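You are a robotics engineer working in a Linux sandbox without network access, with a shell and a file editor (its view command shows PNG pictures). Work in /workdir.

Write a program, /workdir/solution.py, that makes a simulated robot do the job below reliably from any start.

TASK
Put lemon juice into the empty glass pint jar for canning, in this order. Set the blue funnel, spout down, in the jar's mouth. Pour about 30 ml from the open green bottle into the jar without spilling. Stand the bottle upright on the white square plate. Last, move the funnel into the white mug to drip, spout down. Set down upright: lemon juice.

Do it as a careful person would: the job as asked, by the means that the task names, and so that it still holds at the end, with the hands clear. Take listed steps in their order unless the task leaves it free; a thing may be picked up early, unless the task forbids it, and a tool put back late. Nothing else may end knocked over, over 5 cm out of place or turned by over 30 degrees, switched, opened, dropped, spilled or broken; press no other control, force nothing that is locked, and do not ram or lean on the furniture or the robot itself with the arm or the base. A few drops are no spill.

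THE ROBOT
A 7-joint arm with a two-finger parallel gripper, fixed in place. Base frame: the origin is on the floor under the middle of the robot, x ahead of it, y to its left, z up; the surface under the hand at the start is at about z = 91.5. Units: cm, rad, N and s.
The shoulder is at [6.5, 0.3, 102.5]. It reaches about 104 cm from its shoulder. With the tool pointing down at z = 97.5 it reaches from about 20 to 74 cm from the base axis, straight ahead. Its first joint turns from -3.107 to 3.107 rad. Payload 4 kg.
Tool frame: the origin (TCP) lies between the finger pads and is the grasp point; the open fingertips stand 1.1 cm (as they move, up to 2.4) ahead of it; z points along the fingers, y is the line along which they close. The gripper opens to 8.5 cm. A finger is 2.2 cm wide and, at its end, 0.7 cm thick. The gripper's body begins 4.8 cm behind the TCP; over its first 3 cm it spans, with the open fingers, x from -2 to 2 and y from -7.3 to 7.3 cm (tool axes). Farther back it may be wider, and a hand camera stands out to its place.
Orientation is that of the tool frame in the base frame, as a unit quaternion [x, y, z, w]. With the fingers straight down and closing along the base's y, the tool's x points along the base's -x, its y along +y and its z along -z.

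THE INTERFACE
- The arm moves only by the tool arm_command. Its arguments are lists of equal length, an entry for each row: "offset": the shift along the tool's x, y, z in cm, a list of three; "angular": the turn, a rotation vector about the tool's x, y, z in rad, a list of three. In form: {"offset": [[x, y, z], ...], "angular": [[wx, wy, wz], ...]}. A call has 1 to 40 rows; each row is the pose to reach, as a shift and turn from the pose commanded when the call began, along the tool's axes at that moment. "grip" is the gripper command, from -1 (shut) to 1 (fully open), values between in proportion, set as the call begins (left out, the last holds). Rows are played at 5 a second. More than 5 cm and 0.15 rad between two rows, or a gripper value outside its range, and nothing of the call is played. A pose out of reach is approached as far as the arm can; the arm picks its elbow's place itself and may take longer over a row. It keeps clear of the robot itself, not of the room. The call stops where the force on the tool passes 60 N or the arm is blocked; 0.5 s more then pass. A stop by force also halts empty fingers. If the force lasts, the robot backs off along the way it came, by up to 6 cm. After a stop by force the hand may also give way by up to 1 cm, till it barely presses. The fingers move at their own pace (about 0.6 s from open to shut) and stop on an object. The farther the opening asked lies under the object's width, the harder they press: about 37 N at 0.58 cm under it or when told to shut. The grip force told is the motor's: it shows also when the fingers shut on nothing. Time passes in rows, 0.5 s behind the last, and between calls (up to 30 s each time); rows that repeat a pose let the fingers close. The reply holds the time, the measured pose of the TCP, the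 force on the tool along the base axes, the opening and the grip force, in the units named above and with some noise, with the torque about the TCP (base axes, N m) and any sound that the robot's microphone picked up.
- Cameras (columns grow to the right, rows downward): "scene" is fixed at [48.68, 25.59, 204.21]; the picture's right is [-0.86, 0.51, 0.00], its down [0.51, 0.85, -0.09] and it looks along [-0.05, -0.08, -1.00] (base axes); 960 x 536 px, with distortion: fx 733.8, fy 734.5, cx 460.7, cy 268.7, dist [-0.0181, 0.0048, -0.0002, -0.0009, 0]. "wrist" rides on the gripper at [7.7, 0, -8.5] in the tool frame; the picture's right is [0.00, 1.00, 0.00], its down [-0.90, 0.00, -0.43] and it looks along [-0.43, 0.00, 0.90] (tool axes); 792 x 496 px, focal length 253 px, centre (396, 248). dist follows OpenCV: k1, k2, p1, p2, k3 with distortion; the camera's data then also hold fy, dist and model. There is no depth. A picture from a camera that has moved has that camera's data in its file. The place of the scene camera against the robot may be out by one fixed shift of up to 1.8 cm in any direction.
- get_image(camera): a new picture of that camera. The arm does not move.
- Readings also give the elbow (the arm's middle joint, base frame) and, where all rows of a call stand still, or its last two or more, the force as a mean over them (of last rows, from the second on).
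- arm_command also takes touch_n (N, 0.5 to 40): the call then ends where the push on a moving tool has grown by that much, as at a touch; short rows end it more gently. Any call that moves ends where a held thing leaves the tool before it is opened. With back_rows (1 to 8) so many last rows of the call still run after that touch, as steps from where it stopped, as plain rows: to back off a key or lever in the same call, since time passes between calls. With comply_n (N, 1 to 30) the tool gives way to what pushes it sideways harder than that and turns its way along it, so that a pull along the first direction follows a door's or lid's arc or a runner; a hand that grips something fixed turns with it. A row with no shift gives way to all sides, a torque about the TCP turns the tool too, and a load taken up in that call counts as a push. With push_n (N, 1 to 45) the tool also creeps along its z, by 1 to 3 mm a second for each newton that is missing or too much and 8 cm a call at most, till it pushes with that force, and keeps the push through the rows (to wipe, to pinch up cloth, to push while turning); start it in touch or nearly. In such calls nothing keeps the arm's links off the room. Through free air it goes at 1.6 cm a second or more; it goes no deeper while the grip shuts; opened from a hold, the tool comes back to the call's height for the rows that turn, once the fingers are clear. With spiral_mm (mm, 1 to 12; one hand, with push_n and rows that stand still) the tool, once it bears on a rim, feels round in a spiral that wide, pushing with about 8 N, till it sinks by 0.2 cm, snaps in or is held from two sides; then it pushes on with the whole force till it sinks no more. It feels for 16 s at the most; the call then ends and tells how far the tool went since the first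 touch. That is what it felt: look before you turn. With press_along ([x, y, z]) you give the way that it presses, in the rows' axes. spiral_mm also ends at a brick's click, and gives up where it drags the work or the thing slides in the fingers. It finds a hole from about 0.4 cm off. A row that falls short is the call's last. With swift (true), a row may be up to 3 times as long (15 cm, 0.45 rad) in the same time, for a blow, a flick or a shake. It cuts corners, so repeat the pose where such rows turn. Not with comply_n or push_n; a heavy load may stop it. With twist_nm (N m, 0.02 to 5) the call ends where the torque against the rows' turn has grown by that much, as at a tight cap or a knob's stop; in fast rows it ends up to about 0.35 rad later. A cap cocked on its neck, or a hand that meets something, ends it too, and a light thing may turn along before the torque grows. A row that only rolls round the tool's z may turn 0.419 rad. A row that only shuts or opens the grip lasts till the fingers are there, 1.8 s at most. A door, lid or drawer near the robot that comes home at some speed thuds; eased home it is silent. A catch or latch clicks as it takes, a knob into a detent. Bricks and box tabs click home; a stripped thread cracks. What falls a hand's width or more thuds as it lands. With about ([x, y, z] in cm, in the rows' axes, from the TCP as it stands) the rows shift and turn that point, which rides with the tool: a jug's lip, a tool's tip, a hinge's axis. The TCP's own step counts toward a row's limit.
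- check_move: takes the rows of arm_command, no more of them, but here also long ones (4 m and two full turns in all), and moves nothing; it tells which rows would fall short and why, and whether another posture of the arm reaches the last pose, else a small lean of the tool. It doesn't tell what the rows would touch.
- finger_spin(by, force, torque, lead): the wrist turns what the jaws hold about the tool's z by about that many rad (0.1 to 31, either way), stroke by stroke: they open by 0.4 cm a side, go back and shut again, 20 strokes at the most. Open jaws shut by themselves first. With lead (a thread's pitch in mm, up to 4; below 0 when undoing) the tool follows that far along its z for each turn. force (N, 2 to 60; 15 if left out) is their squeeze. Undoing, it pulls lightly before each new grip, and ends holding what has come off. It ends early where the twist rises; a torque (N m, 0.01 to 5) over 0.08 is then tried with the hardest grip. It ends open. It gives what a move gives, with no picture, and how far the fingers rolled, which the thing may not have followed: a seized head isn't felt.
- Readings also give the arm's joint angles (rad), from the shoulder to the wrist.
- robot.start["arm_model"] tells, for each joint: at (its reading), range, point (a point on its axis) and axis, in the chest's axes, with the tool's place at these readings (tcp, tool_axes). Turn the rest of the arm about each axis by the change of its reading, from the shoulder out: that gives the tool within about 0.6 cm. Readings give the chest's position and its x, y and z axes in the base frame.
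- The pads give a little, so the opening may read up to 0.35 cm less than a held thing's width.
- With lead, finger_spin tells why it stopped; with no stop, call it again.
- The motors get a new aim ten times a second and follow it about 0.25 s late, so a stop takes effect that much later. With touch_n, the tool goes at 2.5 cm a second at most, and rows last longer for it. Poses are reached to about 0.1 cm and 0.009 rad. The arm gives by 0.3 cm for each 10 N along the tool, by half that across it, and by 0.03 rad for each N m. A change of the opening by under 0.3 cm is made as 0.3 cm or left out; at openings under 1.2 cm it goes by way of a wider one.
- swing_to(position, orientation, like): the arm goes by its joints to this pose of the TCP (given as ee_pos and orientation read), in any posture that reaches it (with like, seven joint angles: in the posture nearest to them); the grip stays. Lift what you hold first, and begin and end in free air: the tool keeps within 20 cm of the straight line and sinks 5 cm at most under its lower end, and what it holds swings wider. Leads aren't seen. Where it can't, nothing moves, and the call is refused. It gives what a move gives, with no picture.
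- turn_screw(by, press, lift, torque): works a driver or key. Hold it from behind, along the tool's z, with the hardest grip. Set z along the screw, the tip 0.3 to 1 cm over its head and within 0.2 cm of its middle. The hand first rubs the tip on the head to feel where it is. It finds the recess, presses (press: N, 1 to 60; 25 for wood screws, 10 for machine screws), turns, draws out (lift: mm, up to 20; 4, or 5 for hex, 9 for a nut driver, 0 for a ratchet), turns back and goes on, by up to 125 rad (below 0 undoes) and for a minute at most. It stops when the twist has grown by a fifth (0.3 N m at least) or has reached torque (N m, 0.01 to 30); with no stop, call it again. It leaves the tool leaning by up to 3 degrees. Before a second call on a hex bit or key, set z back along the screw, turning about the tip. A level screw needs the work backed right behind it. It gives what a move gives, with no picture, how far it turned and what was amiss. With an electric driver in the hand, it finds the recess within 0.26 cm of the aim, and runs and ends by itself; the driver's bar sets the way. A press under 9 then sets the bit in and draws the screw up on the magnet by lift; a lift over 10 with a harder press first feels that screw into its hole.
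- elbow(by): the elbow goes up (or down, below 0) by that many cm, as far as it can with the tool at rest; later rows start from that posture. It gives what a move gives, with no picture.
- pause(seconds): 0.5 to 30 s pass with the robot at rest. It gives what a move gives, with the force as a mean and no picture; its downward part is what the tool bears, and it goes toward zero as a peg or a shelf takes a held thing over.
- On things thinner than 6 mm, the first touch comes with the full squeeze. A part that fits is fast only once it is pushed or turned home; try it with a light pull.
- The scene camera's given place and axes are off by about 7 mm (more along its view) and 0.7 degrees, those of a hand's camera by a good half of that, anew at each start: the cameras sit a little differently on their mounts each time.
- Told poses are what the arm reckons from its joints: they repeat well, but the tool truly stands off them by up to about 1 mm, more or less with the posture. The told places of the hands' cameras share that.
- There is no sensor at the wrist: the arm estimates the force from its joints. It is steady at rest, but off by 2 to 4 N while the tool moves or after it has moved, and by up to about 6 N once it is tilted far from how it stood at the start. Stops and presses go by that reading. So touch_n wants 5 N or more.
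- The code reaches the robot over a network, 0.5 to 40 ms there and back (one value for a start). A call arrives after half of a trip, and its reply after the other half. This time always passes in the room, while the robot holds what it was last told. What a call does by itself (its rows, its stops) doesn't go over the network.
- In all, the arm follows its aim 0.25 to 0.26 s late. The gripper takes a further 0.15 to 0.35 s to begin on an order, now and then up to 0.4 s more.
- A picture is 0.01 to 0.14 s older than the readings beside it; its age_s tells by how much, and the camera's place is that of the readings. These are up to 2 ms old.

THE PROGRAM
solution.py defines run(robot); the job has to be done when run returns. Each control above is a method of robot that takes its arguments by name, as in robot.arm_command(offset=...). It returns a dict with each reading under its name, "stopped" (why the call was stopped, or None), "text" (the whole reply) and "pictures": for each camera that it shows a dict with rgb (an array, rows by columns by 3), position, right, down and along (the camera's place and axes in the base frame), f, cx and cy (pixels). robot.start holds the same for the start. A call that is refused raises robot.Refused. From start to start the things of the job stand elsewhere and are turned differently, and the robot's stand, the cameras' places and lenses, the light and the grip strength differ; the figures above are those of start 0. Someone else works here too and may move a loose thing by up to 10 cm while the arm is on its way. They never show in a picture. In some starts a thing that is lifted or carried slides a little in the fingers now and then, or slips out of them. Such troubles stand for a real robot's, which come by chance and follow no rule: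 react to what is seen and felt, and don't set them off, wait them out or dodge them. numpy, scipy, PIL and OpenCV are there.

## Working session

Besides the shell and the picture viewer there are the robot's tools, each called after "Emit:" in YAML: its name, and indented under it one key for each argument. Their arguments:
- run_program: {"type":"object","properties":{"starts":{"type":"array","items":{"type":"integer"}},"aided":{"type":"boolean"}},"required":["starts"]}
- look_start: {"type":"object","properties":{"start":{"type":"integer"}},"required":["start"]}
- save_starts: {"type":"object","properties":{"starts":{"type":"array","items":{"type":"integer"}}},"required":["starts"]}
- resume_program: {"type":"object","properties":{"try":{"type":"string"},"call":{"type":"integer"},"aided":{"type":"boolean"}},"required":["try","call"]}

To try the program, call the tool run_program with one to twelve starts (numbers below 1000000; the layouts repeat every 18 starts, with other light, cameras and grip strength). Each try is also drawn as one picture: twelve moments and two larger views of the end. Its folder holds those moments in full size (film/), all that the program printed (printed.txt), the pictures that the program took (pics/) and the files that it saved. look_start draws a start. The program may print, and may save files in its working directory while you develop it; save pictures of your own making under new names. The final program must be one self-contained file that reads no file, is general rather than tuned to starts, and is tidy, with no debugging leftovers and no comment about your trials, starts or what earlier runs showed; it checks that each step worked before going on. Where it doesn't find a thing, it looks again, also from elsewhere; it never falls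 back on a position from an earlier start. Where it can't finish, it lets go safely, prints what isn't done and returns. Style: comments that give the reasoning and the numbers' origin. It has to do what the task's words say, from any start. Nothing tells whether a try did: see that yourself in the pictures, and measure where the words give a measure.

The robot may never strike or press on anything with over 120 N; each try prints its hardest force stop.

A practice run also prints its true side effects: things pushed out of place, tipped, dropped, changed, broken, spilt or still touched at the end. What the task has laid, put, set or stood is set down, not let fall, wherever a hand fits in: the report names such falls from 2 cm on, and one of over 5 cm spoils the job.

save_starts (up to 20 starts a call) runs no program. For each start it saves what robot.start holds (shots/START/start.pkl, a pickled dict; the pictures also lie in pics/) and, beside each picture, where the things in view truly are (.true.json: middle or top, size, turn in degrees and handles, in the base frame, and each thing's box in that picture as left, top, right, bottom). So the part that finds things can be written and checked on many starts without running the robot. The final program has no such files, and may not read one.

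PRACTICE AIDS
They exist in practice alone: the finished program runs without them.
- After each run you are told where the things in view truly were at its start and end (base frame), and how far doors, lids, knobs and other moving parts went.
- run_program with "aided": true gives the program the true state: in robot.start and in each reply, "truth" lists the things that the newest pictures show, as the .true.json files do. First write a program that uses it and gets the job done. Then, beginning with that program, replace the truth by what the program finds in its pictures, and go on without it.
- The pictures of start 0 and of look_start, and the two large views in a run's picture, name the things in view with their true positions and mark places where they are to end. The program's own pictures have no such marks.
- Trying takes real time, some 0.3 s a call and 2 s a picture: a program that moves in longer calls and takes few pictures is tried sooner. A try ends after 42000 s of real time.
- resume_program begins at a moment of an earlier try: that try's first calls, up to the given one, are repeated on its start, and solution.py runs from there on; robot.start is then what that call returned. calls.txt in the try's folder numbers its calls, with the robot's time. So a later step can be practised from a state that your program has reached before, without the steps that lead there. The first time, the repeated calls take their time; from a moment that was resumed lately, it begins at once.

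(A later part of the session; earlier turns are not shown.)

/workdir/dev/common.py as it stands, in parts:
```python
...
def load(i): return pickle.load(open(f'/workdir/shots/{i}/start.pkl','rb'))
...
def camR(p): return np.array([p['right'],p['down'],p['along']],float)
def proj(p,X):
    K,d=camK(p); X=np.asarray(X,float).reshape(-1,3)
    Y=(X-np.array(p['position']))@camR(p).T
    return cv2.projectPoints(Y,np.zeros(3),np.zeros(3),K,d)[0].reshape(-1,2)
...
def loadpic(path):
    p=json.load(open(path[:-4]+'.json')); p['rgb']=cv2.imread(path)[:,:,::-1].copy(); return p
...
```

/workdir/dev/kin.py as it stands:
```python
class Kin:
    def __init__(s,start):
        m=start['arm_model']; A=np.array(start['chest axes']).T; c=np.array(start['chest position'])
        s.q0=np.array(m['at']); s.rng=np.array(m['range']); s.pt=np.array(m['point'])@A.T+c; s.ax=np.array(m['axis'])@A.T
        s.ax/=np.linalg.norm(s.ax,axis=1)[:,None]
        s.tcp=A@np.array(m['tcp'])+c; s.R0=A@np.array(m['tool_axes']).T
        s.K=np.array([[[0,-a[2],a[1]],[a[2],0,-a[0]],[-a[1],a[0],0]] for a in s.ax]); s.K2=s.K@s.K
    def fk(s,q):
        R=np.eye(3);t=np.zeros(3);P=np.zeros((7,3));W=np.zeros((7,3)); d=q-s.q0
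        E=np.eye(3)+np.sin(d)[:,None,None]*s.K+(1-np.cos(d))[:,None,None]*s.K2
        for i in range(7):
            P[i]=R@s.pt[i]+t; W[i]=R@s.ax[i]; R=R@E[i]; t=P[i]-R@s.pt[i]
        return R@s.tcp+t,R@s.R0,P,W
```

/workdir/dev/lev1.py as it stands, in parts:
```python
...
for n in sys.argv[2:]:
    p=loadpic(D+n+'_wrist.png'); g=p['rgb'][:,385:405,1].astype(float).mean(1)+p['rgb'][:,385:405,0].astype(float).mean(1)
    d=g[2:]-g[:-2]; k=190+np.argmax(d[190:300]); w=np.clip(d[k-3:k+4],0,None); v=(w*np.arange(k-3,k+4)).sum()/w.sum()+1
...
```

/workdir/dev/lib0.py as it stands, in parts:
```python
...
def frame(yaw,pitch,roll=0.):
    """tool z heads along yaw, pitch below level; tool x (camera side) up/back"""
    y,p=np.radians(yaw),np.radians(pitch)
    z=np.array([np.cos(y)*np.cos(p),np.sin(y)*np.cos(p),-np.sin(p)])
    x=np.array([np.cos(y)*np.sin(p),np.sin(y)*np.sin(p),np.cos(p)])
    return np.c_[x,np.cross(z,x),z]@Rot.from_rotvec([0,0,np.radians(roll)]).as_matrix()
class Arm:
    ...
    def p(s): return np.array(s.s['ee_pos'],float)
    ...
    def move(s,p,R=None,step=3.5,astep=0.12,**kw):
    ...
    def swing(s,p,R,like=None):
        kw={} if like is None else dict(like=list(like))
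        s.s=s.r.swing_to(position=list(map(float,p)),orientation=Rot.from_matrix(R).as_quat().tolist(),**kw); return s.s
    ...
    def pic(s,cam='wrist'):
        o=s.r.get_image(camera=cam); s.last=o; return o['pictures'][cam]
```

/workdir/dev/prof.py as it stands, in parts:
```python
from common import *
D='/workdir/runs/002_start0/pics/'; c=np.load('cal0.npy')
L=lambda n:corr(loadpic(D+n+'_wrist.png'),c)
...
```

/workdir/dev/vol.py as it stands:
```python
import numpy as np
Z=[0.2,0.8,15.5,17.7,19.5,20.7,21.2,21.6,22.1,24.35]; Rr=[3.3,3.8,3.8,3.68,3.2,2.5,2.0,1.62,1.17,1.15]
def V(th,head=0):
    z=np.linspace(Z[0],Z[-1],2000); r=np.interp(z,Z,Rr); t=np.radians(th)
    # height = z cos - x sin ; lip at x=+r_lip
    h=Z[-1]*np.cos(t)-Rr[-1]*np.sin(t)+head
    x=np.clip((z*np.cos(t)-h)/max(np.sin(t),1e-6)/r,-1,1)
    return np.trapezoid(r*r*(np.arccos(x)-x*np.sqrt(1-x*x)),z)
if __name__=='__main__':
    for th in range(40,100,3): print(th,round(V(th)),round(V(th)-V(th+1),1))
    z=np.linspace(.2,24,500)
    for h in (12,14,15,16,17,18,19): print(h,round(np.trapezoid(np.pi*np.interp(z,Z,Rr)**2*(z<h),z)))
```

View /tmp/m.png

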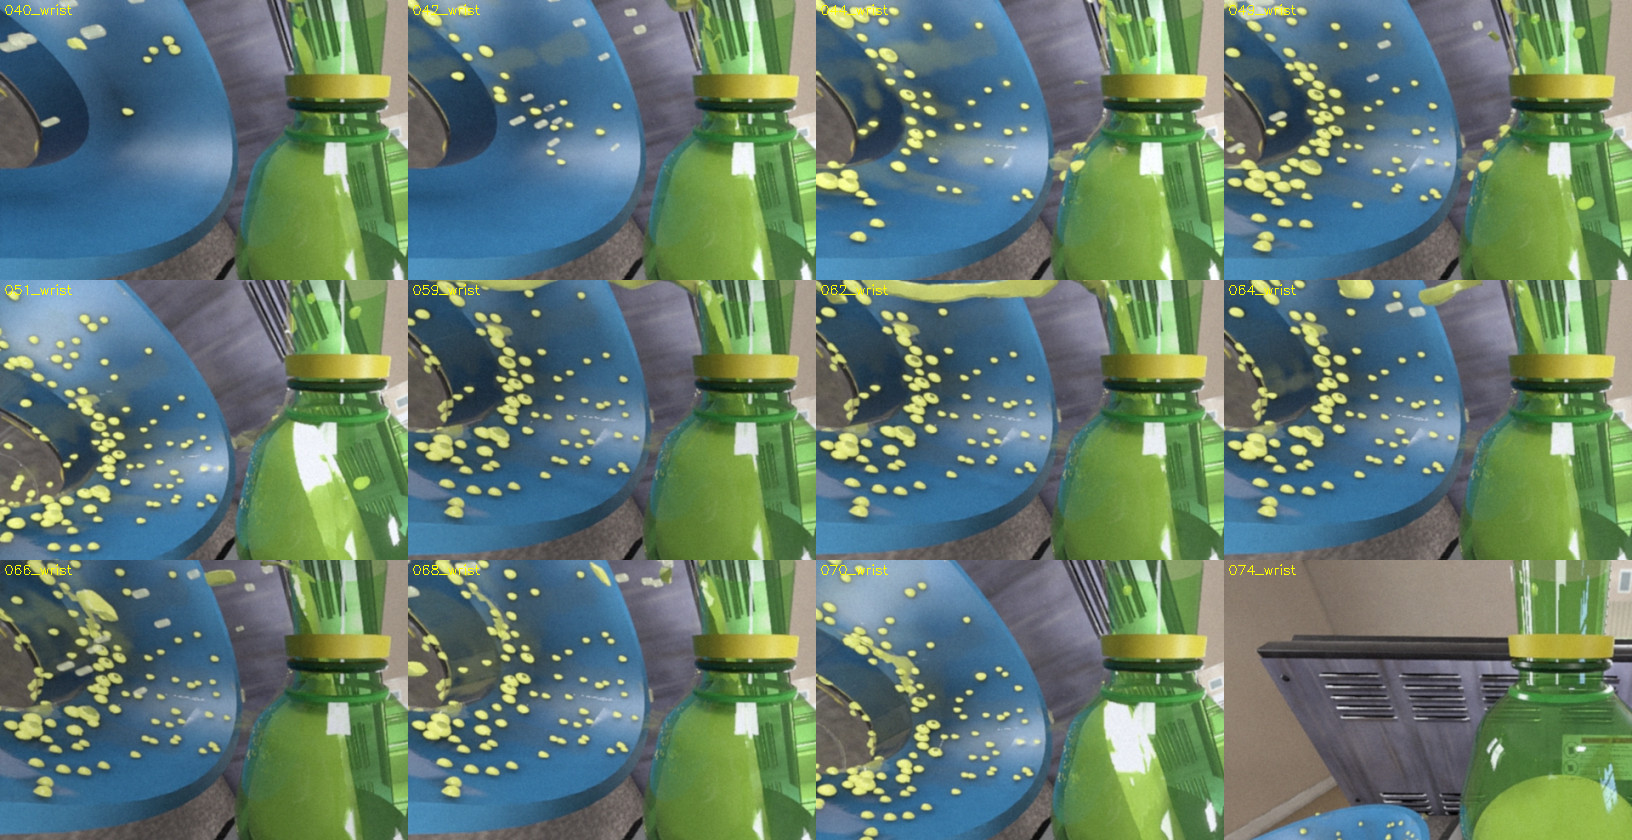

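```bash
cd /workdir/dev
cat > hand.py <<'EOF'
from common import *
def toolpose(p):
    R=camR(p); y=R[0]; x=-0.9033*R[1]-0.4291*R[2]; z=-0.4291*R[1]+0.9033*R[2]; T=np.c_[x,y,z]
    return np.array(p['position'])-T@[7.7,0,-8.5],T
out=[]
for run,w,s,ax in [('006_start14','057','058',0),('002_start0','022','023',1)]:
    D=f'/workdir/runs/{run}/pics/'; t,T=toolpose(loadpic(D+w+'_wrist.png')); p=loadpic(D+s+'_scene.png')
    a,z=np.meshgrid(np.arange(-14,14,1/20),np.arange(-42,6,1/20),indexing='ij'); X=t+a[...,None]*T[:,ax]+z[...,None]*T[:,2]
    m=proj(p,X.reshape(-1,3)).reshape(*a.shape,2).astype(np.float32)
    im=cv2.remap(p['rgb'][...,::-1].copy(),m[...,0],m[...,1],cv2.INTER_CUBIC); im=(255*(im/255.)**.6).astype(np.uint8)
    for g in range(-10,11,5):
        for h in range(-40,6,5): cv2.circle(im,((h+42)*20,(g+14)*20),2,(0,0,255),-1); 
        cv2.putText(im,str(g),(2,(g+14)*20),0,.5,(0,255,255))
    for h in range(-40,6,5): cv2.putText(im,str(h),((h+42)*20,12),0,.5,(0,255,255))
    out.append(im)
cv2.imwrite('/tmp/m.png',np.vstack(out))
EOF
python3 hand.py
cat > flow0.py <<'EOF'
import numpy as np
from vol import V
from scipy.interpolate import RegularGridInterpolator
from scipy.optimize import least_squares
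TH=np.arange(60,92,.5); H=np.linspace(0,2.5,26); VV=np.array([[V(t,h) for h in H] for t in TH])
def head(th,v):
    if th<=60: return 0
    i=(th-60)*2; k=int(i); row=VV[k]*(1-i+k)+VV[k+1]*(i-k); return np.interp(v,row,H)
def dip(v,th,hold,up,down,x):
    # up: seconds for last 8 deg; down: deg/s
    T=[0,up,up+hold,up+hold+12/down]; A=[th-8,th,th,th-12]; dt=.05; v0=v
    for t in np.arange(0,T[-1],dt): v-=dt*x[0]*head(np.interp(t,T,A)+x[2],v)**x[1]
    return v
runs=[[(73.46,8.9,.8,24,1),(74.46,8.9,.8,24,2.6),(75.23,8.9,.8,25,9.7),(75.95,8.9,.8,25,25),(77.11,8.9,.8,25,47),(78.22,8.9,.8,26,67),(80.14,8.9,.8,26,113),(83.18,8.9,.8,27,198)],
[(76.6,7.6,.8,10,27.5),(77.11,7.6,.8,10,44.3)],[(75.13,9.6,2.4,5,9.8),(75.95,9.6,2.4,5,24.1),(76.84,9.6,2.4,5,30)]]
def res(x,pr=False):
    o=[]
    for r in runs:
        v=x[3]
        for th,hold,up,dn,ml in r:
            v=dip(v,th,hold,up,dn,x); o.append(x[3]-v-ml)
            if pr: print(th,ml,round(x[3]-v,1),end=' | ')
    return np.r_[o,x[2]*2]
r=least_squares(res,[30,2,0,775],diff_step=1e-3,x_scale=[5,.2,.3,5]); print(r.x); res(r.x,1)
EOF
python3 flow0.py
```

```text
[ 2.09239506e+01  1.07377073e+00 -3.40000218e-01  7.75740462e+02]
73.46 1 0.0 | 74.46 2.6 1.1 | 75.23 9.7 11.0 | 75.95 25 22.7 | 77.11 47 42.8 | 78.22 67 66.6 | 80.14 113 112.4 | 83.18 198 198.3 | 76.6 27.5 28.5 | 77.11 44.3 43.0 | 75.13 9.8 9.8 | 75.95 24.1 22.9 | 76.84 30 39.0 | 
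```

View /tmp/m.png

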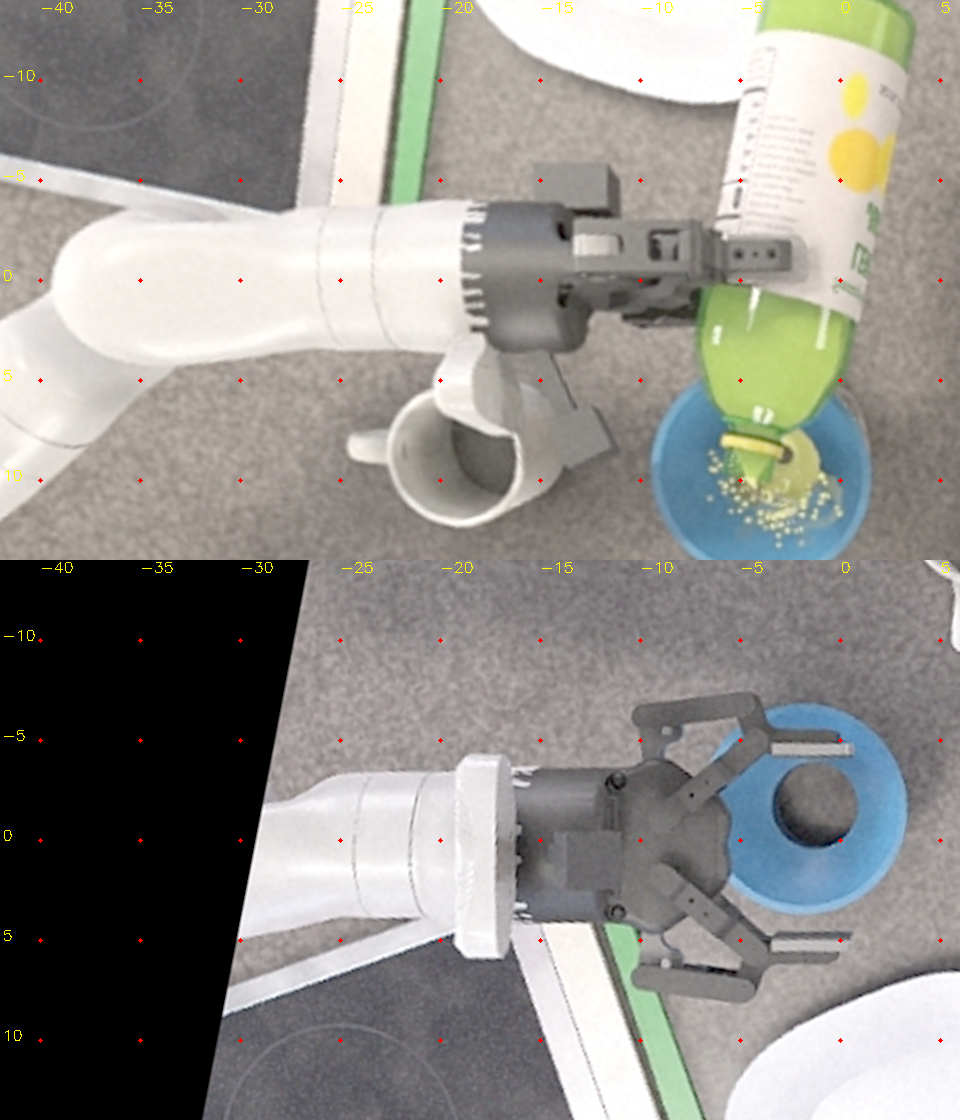

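```bash
cd /workdir/dev
cat > iktest.py <<'EOF'
from common import *
exec(open('lib0.py').read()); exec(open('kin.py').read())
K=Kin(load(14))
def follow(q,q1,gain=0,n=30):
    q=np.array(q,float); p0,R0,_,_=K.fk(q); p1,R1,_,_=K.fk(np.array(q1)); w=Rot.from_matrix(R0.T@R1).as_rotvec()
    for k in list(range(1,n+1))+[n]*3:
        p,R,P,W=K.fk(q); e=np.r_[(p0+(p1-p0)*k/n-p)/100,Rot.from_matrix(R0@Rot.from_rotvec(w*k/n).as_matrix()@R.T).as_rotvec()]
        J=np.r_[np.cross(W,p-P).T/100,W.T]; q+=np.linalg.pinv(J)@e
    return q
for a,b in [([-1.148,0.833,-1.311,1.714,-0.703,0.841,1.773],[-0.798,1.101,-1.292,1.794,-0.74,0.377,1.99]),
 ([-0.801,0.974,-1.288,1.749,-0.777,0.459,1.901],[-0.981,1.011,-1.192,1.583,-0.508,1.133,1.836]),
 ([0.894,-0.122,1.258,1.468,-0.344,1.456,1.073],[1.585,-0.709,1.749,1.855,-0.501,1.061,1.717]),
 ([1.585,-0.709,1.749,1.855,-0.501,1.061,1.717],[1.738,-1.03,1.723,2.009,-0.689,0.764,1.974]),
 ([-1.241,1.096,-1.489,1.539,0.468,1.258,2.822],[-1.168,0.885,-1.611,1.15,0.304,1.641,2.756]),
 ([-0.981,1.011,-1.192,1.583,-0.508,1.133,1.836],[-1.171,1.239,-1.508,1.902,-0.555,-0.175,1.799])]:
    q=follow(a,b); print(q,np.array(b),K.fk(q)[2][3],K.fk(np.array(b))[2][3])
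for q in ([0,0,0,1.3,0,1.2,0],[0,-.3,0,1.5,0,1.2,0]):
    p,R,P,W=K.fk(np.array(q,float)); print(p,R[:,2],R[:,0],P[3],P[5])
EOF
python3 iktest.py
```

```text
[-0.796  1.094 -1.284  1.794 -0.761  0.383  2.007] [-0.798  1.101 -1.292  1.794 -0.74   0.377  1.99 ] [ 31.236 -27.239 122.312] [ 31.272 -27.38  122.071]
[-0.979  1.007 -1.185  1.583 -0.515  1.136  1.842] [-0.981  1.011 -1.192  1.583 -0.508  1.133  1.836] [ 24.866 -29.797 125.469] [ 24.864 -29.912 125.322]
[ 1.585 -0.708  1.75   1.855 -0.502  1.062  1.718] [ 1.585 -0.709  1.749  1.855 -0.501  1.061  1.717] [  7.659 -26.892 134.853] [  7.654 -26.922 134.828]
[ 1.737 -1.039  1.714  2.009 -0.675  0.756  1.961] [ 1.738 -1.03   1.723  2.009 -0.689  0.764  1.974] [ 13.177 -35.259 124.372] [ 13.187 -35.061 124.685]
[-1.168  0.885 -1.612  1.15   0.305  1.641  2.755] [-1.168  0.885 -1.611  1.15   0.304  1.641  2.756] [ 17.501 -30.088 129.601] [ 17.495 -30.077 129.617]
[-1.17   1.303 -1.577  1.902 -0.829 -0.233  2.118] [-1.171  1.239 -1.508  1.902 -0.555 -0.175  1.799] [ 20.671 -37.682 114.218] [ 20.348 -36.911 116.784]
[ 54.799   0.103 128.172] [ 0.598 -0.    -0.801] [ 0.801 -0.     0.598] [  5.992  -0.562 144.562] [ 36.282   0.095 152.972]
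[ 43.758   0.104 131.249] [ 0.675 -0.    -0.737] [ 0.737 -0.     0.675] [ -6.441  -0.561 142.684] [ 22.858   0.096 154.077]
```

```bash
cd /workdir/dev
cat > e8.py <<'EOF'
def run(robot):
    a=Arm(robot)
    a.move(a.p+[0,0,4])
    a.swing([30,-4,130],frame(0,55),like=[0,-.5,0,1.7,0,1.1,0]); a.pic(); print(a.s['joint angles'],a.s['time'])
    a.pic('scene')
    a.move([30,16,130],frame(10,55)); a.pic()
    a.move([50,16,130],frame(30,60)); a.pic()
    a.move([48,-4,130],frame(-20,60)); a.pic(); print(a.s['joint angles'],a.s['time'])
EOF
cat lib0.py e8.py > ../solution.py
```

```text
(no output)
```

Emit:
run_program:
  starts: [0,1,2,3,4,5,6,7,8,9,10,11]

```text
start 0: the program ran to its end; ended at 19 s after 10 calls; force stops 0; side effects: none; picture: runs/009_start0/film.png
truly, at the start (base frame, cm): canning funnel middle [47.7, 4.5, 94.4], turned 11.0 degrees; pint jar middle [52.8, 18.7, 97.9], turned -180.0 degrees; lemon juice bottle middle [52.5, 29.0, 103.7], turned 20.0 degrees; square plate middle [70.3, 3.3, 92.6], turned -86.0 degrees; mug middle [37.5, 18.9, 96.2], turned -30.0 degrees; bubble remover middle [56.7, -9.4, 91.8], turned 0.0 degrees; bottle cap middle [37.0, 30.0, 92.2], turned -90.0 degrees
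truly, at the end (base frame, cm): canning funnel middle [47.7, 4.5, 94.4], turned 11.0 degrees; pint jar middle [52.8, 18.7, 97.9], turned -180.0 degrees; lemon juice bottle middle [52.5, 29.0, 103.7], turned 20.0 degrees; square plate middle [70.3, 3.3, 92.6], turned -86.0 degrees; mug middle [37.5, 18.9, 96.2], turned -30.0 degrees; bubble remover middle [56.7, -9.4, 91.8], turned 0.0 degrees
[0.047, -0.515, 0.141, 1.539, 0.012, 1.503, 0.101] 10.2
[0.396, -0.042, 0.332, 1.213, 0.211, 1.485, -0.372] 18.7

start 1: the program ran to its end; ended at 17 s after 10 calls; force stops 0; side effects: none; picture: runs/009_start1/film.png
truly, at the start (base frame, cm): canning funnel middle [50.8, -5.8, 94.4], turned 175.0 degrees; pint jar middle [41.9, 8.6, 97.9], turned -168.0 degrees; lemon juice bottle middle [61.2, 12.6, 103.7], turned -116.0 degrees; square plate middle [70.3, -6.7, 92.6], turned -86.0 degrees; mug middle [32.3, -6.4, 96.2], turned -60.0 degrees; bubble remover middle [56.7, -19.4, 91.8], turned 0.0 degrees
truly, at the end (base frame, cm): canning funnel middle [50.8, -5.8, 94.4], turned 175.0 degrees; pint jar middle [41.9, 8.6, 97.9], turned -168.0 degrees; lemon juice bottle middle [61.2, 12.6, 103.7], turned -116.0 degrees; square plate middle [70.3, -6.7, 92.6], turned -86.0 degrees; mug middle [32.3, -6.4, 96.2], turned -60.0 degrees; bubble remover middle [56.7, -19.4, 91.8], turned 0.0 degrees
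truly, parts that move: rubber strap turns from 0 (shut) to 120 (open) degrees: 0 at the start, 0 to 0 on the way, 0 at the end
[0.042, -0.515, 0.14, 1.539, 0.012, 1.503, 0.099] 9.9
[0.274, -0.04, 0.22, 1.206, 0.202, 1.489, -0.37] 16.6

start 2: the program ran to its end; ended at 19 s after 10 calls; force stops 0; side effects: none; picture: runs/009_start2/film.png
truly, at the start (base frame, cm): canning funnel middle [49.2, -4.2, 94.4], turned 34.0 degrees; pint jar middle [51.4, 14.4, 97.9], turned -128.0 degrees; lemon juice bottle middle [53.4, 27.4, 103.7], turned -121.0 degrees; square plate middle [70.3, -1.7, 92.6], turned -86.0 degrees; mug middle [35.0, -10.8, 96.2], turned 78.0 degrees; bubble remover middle [56.7, -14.4, 91.8], turned 0.0 degrees; bottle cap middle [37.0, 25.0, 92.2], turned -90.0 degrees
truly, at the end (base frame, cm): canning funnel middle [49.2, -4.2, 94.4], turned 34.0 degrees; pint jar middle [51.4, 14.4, 97.9], turned -128.0 degrees; lemon juice bottle middle [53.4, 27.4, 103.7], turned -121.0 degrees; square plate middle [70.3, -1.7, 92.6], turned -86.0 degrees; mug middle [35.0, -10.8, 96.2], turned 78.0 degrees; bubble remover middle [56.7, -14.4, 91.8], turned 0.0 degrees
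truly, parts that move: rubber strap turns from 0 (shut) to 120 (open) degrees: 0 at the start, 0 to 0 on the way, 0 at the end
[0.04, -0.515, 0.143, 1.539, 0.007, 1.504, 0.106] 10.1
[0.478, -0.044, 0.405, 1.208, 0.223, 1.496, -0.38] 18.9

start 3: the program ran to its end; ended at 15 s after 10 calls; force stops 0; side effects: none; picture: runs/009_start3/film.png
truly, at the start (base frame, cm): canning funnel middle [54.6, 5.5, 94.4], turned -84.0 degrees; pint jar middle [39.9, 6.6, 97.9], turned -46.0 degrees; lemon juice bottle middle [51.0, 23.4, 103.7], turned -156.0 degrees; square plate middle [75.3, -1.7, 92.6], turned -86.0 degrees; mug middle [37.1, -11.7, 96.2], turned -151.0 degrees
truly, at the end (base frame, cm): canning funnel middle [54.6, 5.5, 94.4], turned -84.0 degrees; pint jar middle [39.9, 6.6, 97.9], turned -46.0 degrees; lemon juice bottle middle [51.0, 23.4, 103.7], turned -156.0 degrees; square plate middle [75.3, -1.7, 92.6], turned -86.0 degrees; mug middle [37.1, -11.7, 96.2], turned -151.0 degrees; bubble remover middle [61.7, -14.4, 91.8], turned 0.0 degrees
[0.054, -0.515, 0.145, 1.538, 0.014, 1.506, 0.099] 8.9
[0.206, -0.044, 0.159, 1.213, 0.197, 1.482, -0.361] 15.4

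start 4: the program ran to its end; ended at 16 s after 10 calls; force stops 0; side effects: none; picture: runs/009_start4/film.png
truly, at the start (base frame, cm): canning funnel middle [56.5, -3.0, 94.4], turned -90.0 degrees; pint jar middle [43.6, 14.8, 97.9], turned -53.0 degrees; lemon juice bottle middle [57.6, 26.5, 103.7], turned -100.0 degrees; square plate middle [75.3, -1.7, 92.6], turned -86.0 degrees; mug middle [40.6, 0.1, 96.2], turned -162.0 degrees; bottle cap middle [42.0, 25.0, 92.2], turned -90.0 degrees
truly, at the end (base frame, cm): canning funnel middle [56.5, -3.0, 94.4], turned -90.0 degrees; pint jar middle [43.6, 14.8, 97.9], turned -53.0 degrees; lemon juice bottle middle [57.6, 26.5, 103.7], turned -100.0 degrees; square plate middle [75.3, -1.7, 92.6], turned -86.0 degrees; mug middle [40.6, 0.1, 96.2], turned -162.0 degrees; bubble remover middle [61.7, -14.4, 91.8], turned 0.0 degrees
[0.033, -0.511, 0.138, 1.536, 0.005, 1.506, 0.115] 8.9
[0.344, -0.044, 0.276, 1.208, 0.218, 1.492, -0.384] 15.9

start 5: the program ran to its end; ended at 15 s after 10 calls; force stops 0; side effects: none; picture: runs/009_start5/film.png
truly, at the start (base frame, cm): canning funnel middle [49.7, -6.9, 94.4], turned 111.0 degrees; pint jar middle [48.3, 19.7, 97.9], turned 20.0 degrees; lemon juice bottle middle [37.9, 11.7, 103.7], turned 175.0 degrees; square plate middle [70.3, -6.7, 92.6], turned -86.0 degrees; mug middle [34.6, -12.2, 96.2], turned -122.0 degrees; bottle cap middle [37.0, 20.0, 92.2], turned -90.0 degrees
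truly, at the end (base frame, cm): canning funnel middle [49.7, -6.9, 94.4], turned 111.0 degrees; pint jar middle [48.3, 19.7, 97.9], turned 20.0 degrees; lemon juice bottle middle [37.9, 11.7, 103.7], turned 175.0 degrees; square plate middle [70.3, -6.7, 92.6], turned -86.0 degrees; mug middle [34.6, -12.2, 96.2], turned -122.0 degrees; bubble remover middle [56.7, -19.4, 91.8], turned 0.0 degrees
truly, parts that move: rubber strap turns from 0 (shut) to 120 (open) degrees: 0 at the start, 0 to 0 on the way, 0 at the end
[0.03, -0.513, 0.136, 1.541, 0.003, 1.503, 0.115] 8.0
[0.522, -0.054, 0.442, 1.218, 0.23, 1.489, -0.389] 15.4

start 6: the program ran to its end; ended at 16 s after 10 calls; force stops 0; side effects: none; picture: runs/009_start6/film.png
truly, at the start (base frame, cm): canning funnel middle [48.7, -4.7, 94.4], turned 93.0 degrees; pint jar middle [32.1, 11.0, 97.9], turned 10.0 degrees; lemon juice bottle middle [51.3, 17.3, 103.7], turned -86.0 degrees; square plate middle [70.3, -1.7, 92.6], turned -86.0 degrees; mug middle [33.2, -14.5, 96.2], turned -43.0 degrees; bubble remover middle [56.7, -14.4, 91.8], turned 0.0 degrees
truly, at the end (base frame, cm): canning funnel middle [48.7, -4.7, 94.4], turned 93.0 degrees; pint jar middle [32.1, 11.0, 97.9], turned 10.0 degrees; lemon juice bottle middle [51.3, 17.3, 103.7], turned -86.0 degrees; square plate middle [70.3, -1.7, 92.6], turned -86.0 degrees; mug middle [33.2, -14.5, 96.2], turned -43.0 degrees; bubble remover middle [56.7, -14.4, 91.8], turned 0.0 degrees
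truly, parts that move: rubber strap turns from 0 (shut) to 120 (open) degrees: 0 at the start, 0 to 0 on the way, 0 at the end
[0.038, -0.513, 0.143, 1.541, 0.005, 1.503, 0.108] 10.5
[0.175, -0.044, 0.127, 1.213, 0.197, 1.48, -0.367] 16.4

start 7: the program ran to its end; ended at 18 s after 10 calls; force stops 0; side effects: none; picture: runs/009_start7/film.png
truly, at the start (base frame, cm): canning funnel middle [48.4, -5.7, 94.4], turned -91.0 degrees; pint jar middle [39.7, 10.2, 97.9], turned 44.0 degrees; lemon juice bottle middle [55.3, 21.5, 103.7], turned -139.0 degrees; square plate middle [70.3, -6.7, 92.6], turned -86.0 degrees; mug middle [36.3, -16.3, 96.2], turned 98.0 degrees; bubble remover middle [56.7, -19.4, 91.8], turned 0.0 degrees
truly, at the end (base frame, cm): canning funnel middle [48.4, -5.7, 94.4], turned -91.0 degrees; pint jar middle [39.7, 10.2, 97.9], turned 44.0 degrees; lemon juice bottle middle [55.3, 21.5, 103.7], turned -139.0 degrees; square plate middle [70.3, -6.7, 92.6], turned -86.0 degrees; mug middle [36.3, -16.3, 96.2], turned 98.0 degrees; bubble remover middle [56.7, -19.4, 91.8], turned 0.0 degrees
truly, parts that move: rubber strap turns from 0 (shut) to 120 (open) degrees: 0 at the start, 0 to 0 on the way, 0 at the end
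[0.035, -0.515, 0.134, 1.541, 0.01, 1.503, 0.103] 9.7
[0.347, -0.045, 0.288, 1.218, 0.211, 1.478, -0.372] 18.0

start 8: the program ran to its end; ended at 17 s after 10 calls; force stops 0; side effects: none; picture: runs/009_start8/film.png
truly, at the start (base frame, cm): canning funnel middle [50.9, -2.3, 94.4], turned -176.0 degrees; pint jar middle [31.1, 12.4, 97.9], turned -1.0 degrees; lemon juice bottle middle [64.0, 14.2, 103.7], turned -22.0 degrees; square plate middle [70.3, -6.7, 92.6], turned -86.0 degrees; mug middle [31.3, -7.1, 96.2], turned 114.0 degrees; bubble remover middle [56.7, -19.4, 91.8], turned 0.0 degrees
truly, at the end (base frame, cm): canning funnel middle [50.9, -2.3, 94.4], turned -176.0 degrees; pint jar middle [31.1, 12.4, 97.9], turned -1.0 degrees; lemon juice bottle middle [64.0, 14.2, 103.7], turned -22.0 degrees; square plate middle [70.3, -6.7, 92.6], turned -86.0 degrees; mug middle [31.3, -7.1, 96.2], turned 114.0 degrees; bubble remover middle [56.7, -19.4, 91.8], turned 0.0 degrees
truly, parts that move: rubber strap turns from 0 (shut) to 120 (open) degrees: 0 at the start, 0 to 0 on the way, 0 at the end
[0.042, -0.517, 0.138, 1.543, 0.012, 1.497, 0.099] 9.1
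[0.246, -0.038, 0.185, 1.208, 0.211, 1.484, -0.379] 16.5

start 9: the program ran to its end; ended at 17 s after 10 calls; force stops 0; side effects: none; picture: runs/009_start9/film.png
truly, at the start (base frame, cm): canning funnel middle [55.0, -5.4, 94.4], turned 177.0 degrees; pint jar middle [46.5, 17.7, 97.9], turned -6.0 degrees; lemon juice bottle middle [68.6, 27.8, 103.7], turned -176.0 degrees; square plate middle [75.3, -1.7, 92.6], turned -86.0 degrees; mug middle [40.4, 3.7, 96.2], turned 56.0 degrees; bottle cap middle [42.0, 25.0, 92.2], turned -90.0 degrees
truly, at the end (base frame, cm): canning funnel middle [55.0, -5.4, 94.4], turned 177.0 degrees; pint jar middle [46.5, 17.7, 97.9], turned -6.0 degrees; lemon juice bottle middle [68.6, 27.8, 103.7], turned -176.0 degrees; square plate middle [75.3, -1.7, 92.6], turned -86.0 degrees; mug middle [40.4, 3.7, 96.2], turned 56.0 degrees; bubble remover middle [61.7, -14.4, 91.8], turned 0.0 degrees
[-0.005, -0.511, 0.134, 1.539, -0.019, 1.503, 0.141] 8.7
[0.316, -0.044, 0.26, 1.216, 0.202, 1.478, -0.368] 17.1

start 10: the program ran to its end; ended at 17 s after 10 calls; force stops 0; side effects: none; picture: runs/009_start10/film.png
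truly, at the start (base frame, cm): canning funnel middle [49.1, -4.6, 94.4], turned 172.0 degrees; pint jar middle [49.6, 16.1, 97.9], turned 89.0 degrees; lemon juice bottle middle [50.9, 28.1, 103.7], turned -144.0 degrees; square plate middle [70.3, -1.7, 92.6], turned -86.0 degrees; mug middle [36.4, 13.2, 96.2], turned 68.0 degrees; bubble remover middle [56.7, -14.4, 91.8], turned 0.0 degrees
truly, at the end (base frame, cm): canning funnel middle [49.1, -4.6, 94.4], turned 172.0 degrees; pint jar middle [49.6, 16.1, 97.9], turned 89.0 degrees; lemon juice bottle middle [50.9, 28.1, 103.7], turned -144.0 degrees; square plate middle [70.3, -1.7, 92.6], turned -86.0 degrees; mug middle [36.4, 13.2, 96.2], turned 68.0 degrees; bubble remover middle [56.7, -14.4, 91.8], turned 0.0 degrees
truly, parts that move: rubber strap turns from 0 (shut) to 120 (open) degrees: 0 at the start, 0 to 0 on the way, 0 at the end
[0.04, -0.515, 0.143, 1.539, 0.003, 1.504, 0.11] 10.0
[0.347, -0.047, 0.283, 1.215, 0.213, 1.485, -0.375] 17.2

start 11: the program ran to its end; ended at 17 s after 10 calls; force stops 0; side effects: none; picture: runs/009_start11/film.png
truly, at the start (base frame, cm): canning funnel middle [51.5, 2.0, 94.4], turned -90.0 degrees; pint jar middle [46.4, 17.8, 97.9], turned 158.0 degrees; lemon juice bottle middle [64.2, 25.1, 103.7], turned -52.0 degrees; square plate middle [70.3, 3.3, 92.6], turned -86.0 degrees; mug middle [37.0, 4.6, 96.2], turned 107.0 degrees; bottle cap middle [37.0, 30.0, 92.2], turned -90.0 degrees
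truly, at the end (base frame, cm): canning funnel middle [51.5, 2.0, 94.4], turned -90.0 degrees; pint jar middle [46.4, 17.8, 97.9], turned 158.0 degrees; lemon juice bottle middle [64.2, 25.1, 103.7], turned -52.0 degrees; square plate middle [70.3, 3.3, 92.6], turned -86.0 degrees; mug middle [37.0, 4.6, 96.2], turned 107.0 degrees; bubble remover middle [56.7, -9.4, 91.8], turned 0.0 degrees
[0.021, -0.513, 0.136, 1.539, 0.0, 1.504, 0.115] 8.9
[0.347, -0.045, 0.284, 1.21, 0.211, 1.491, -0.37] 16.5
```

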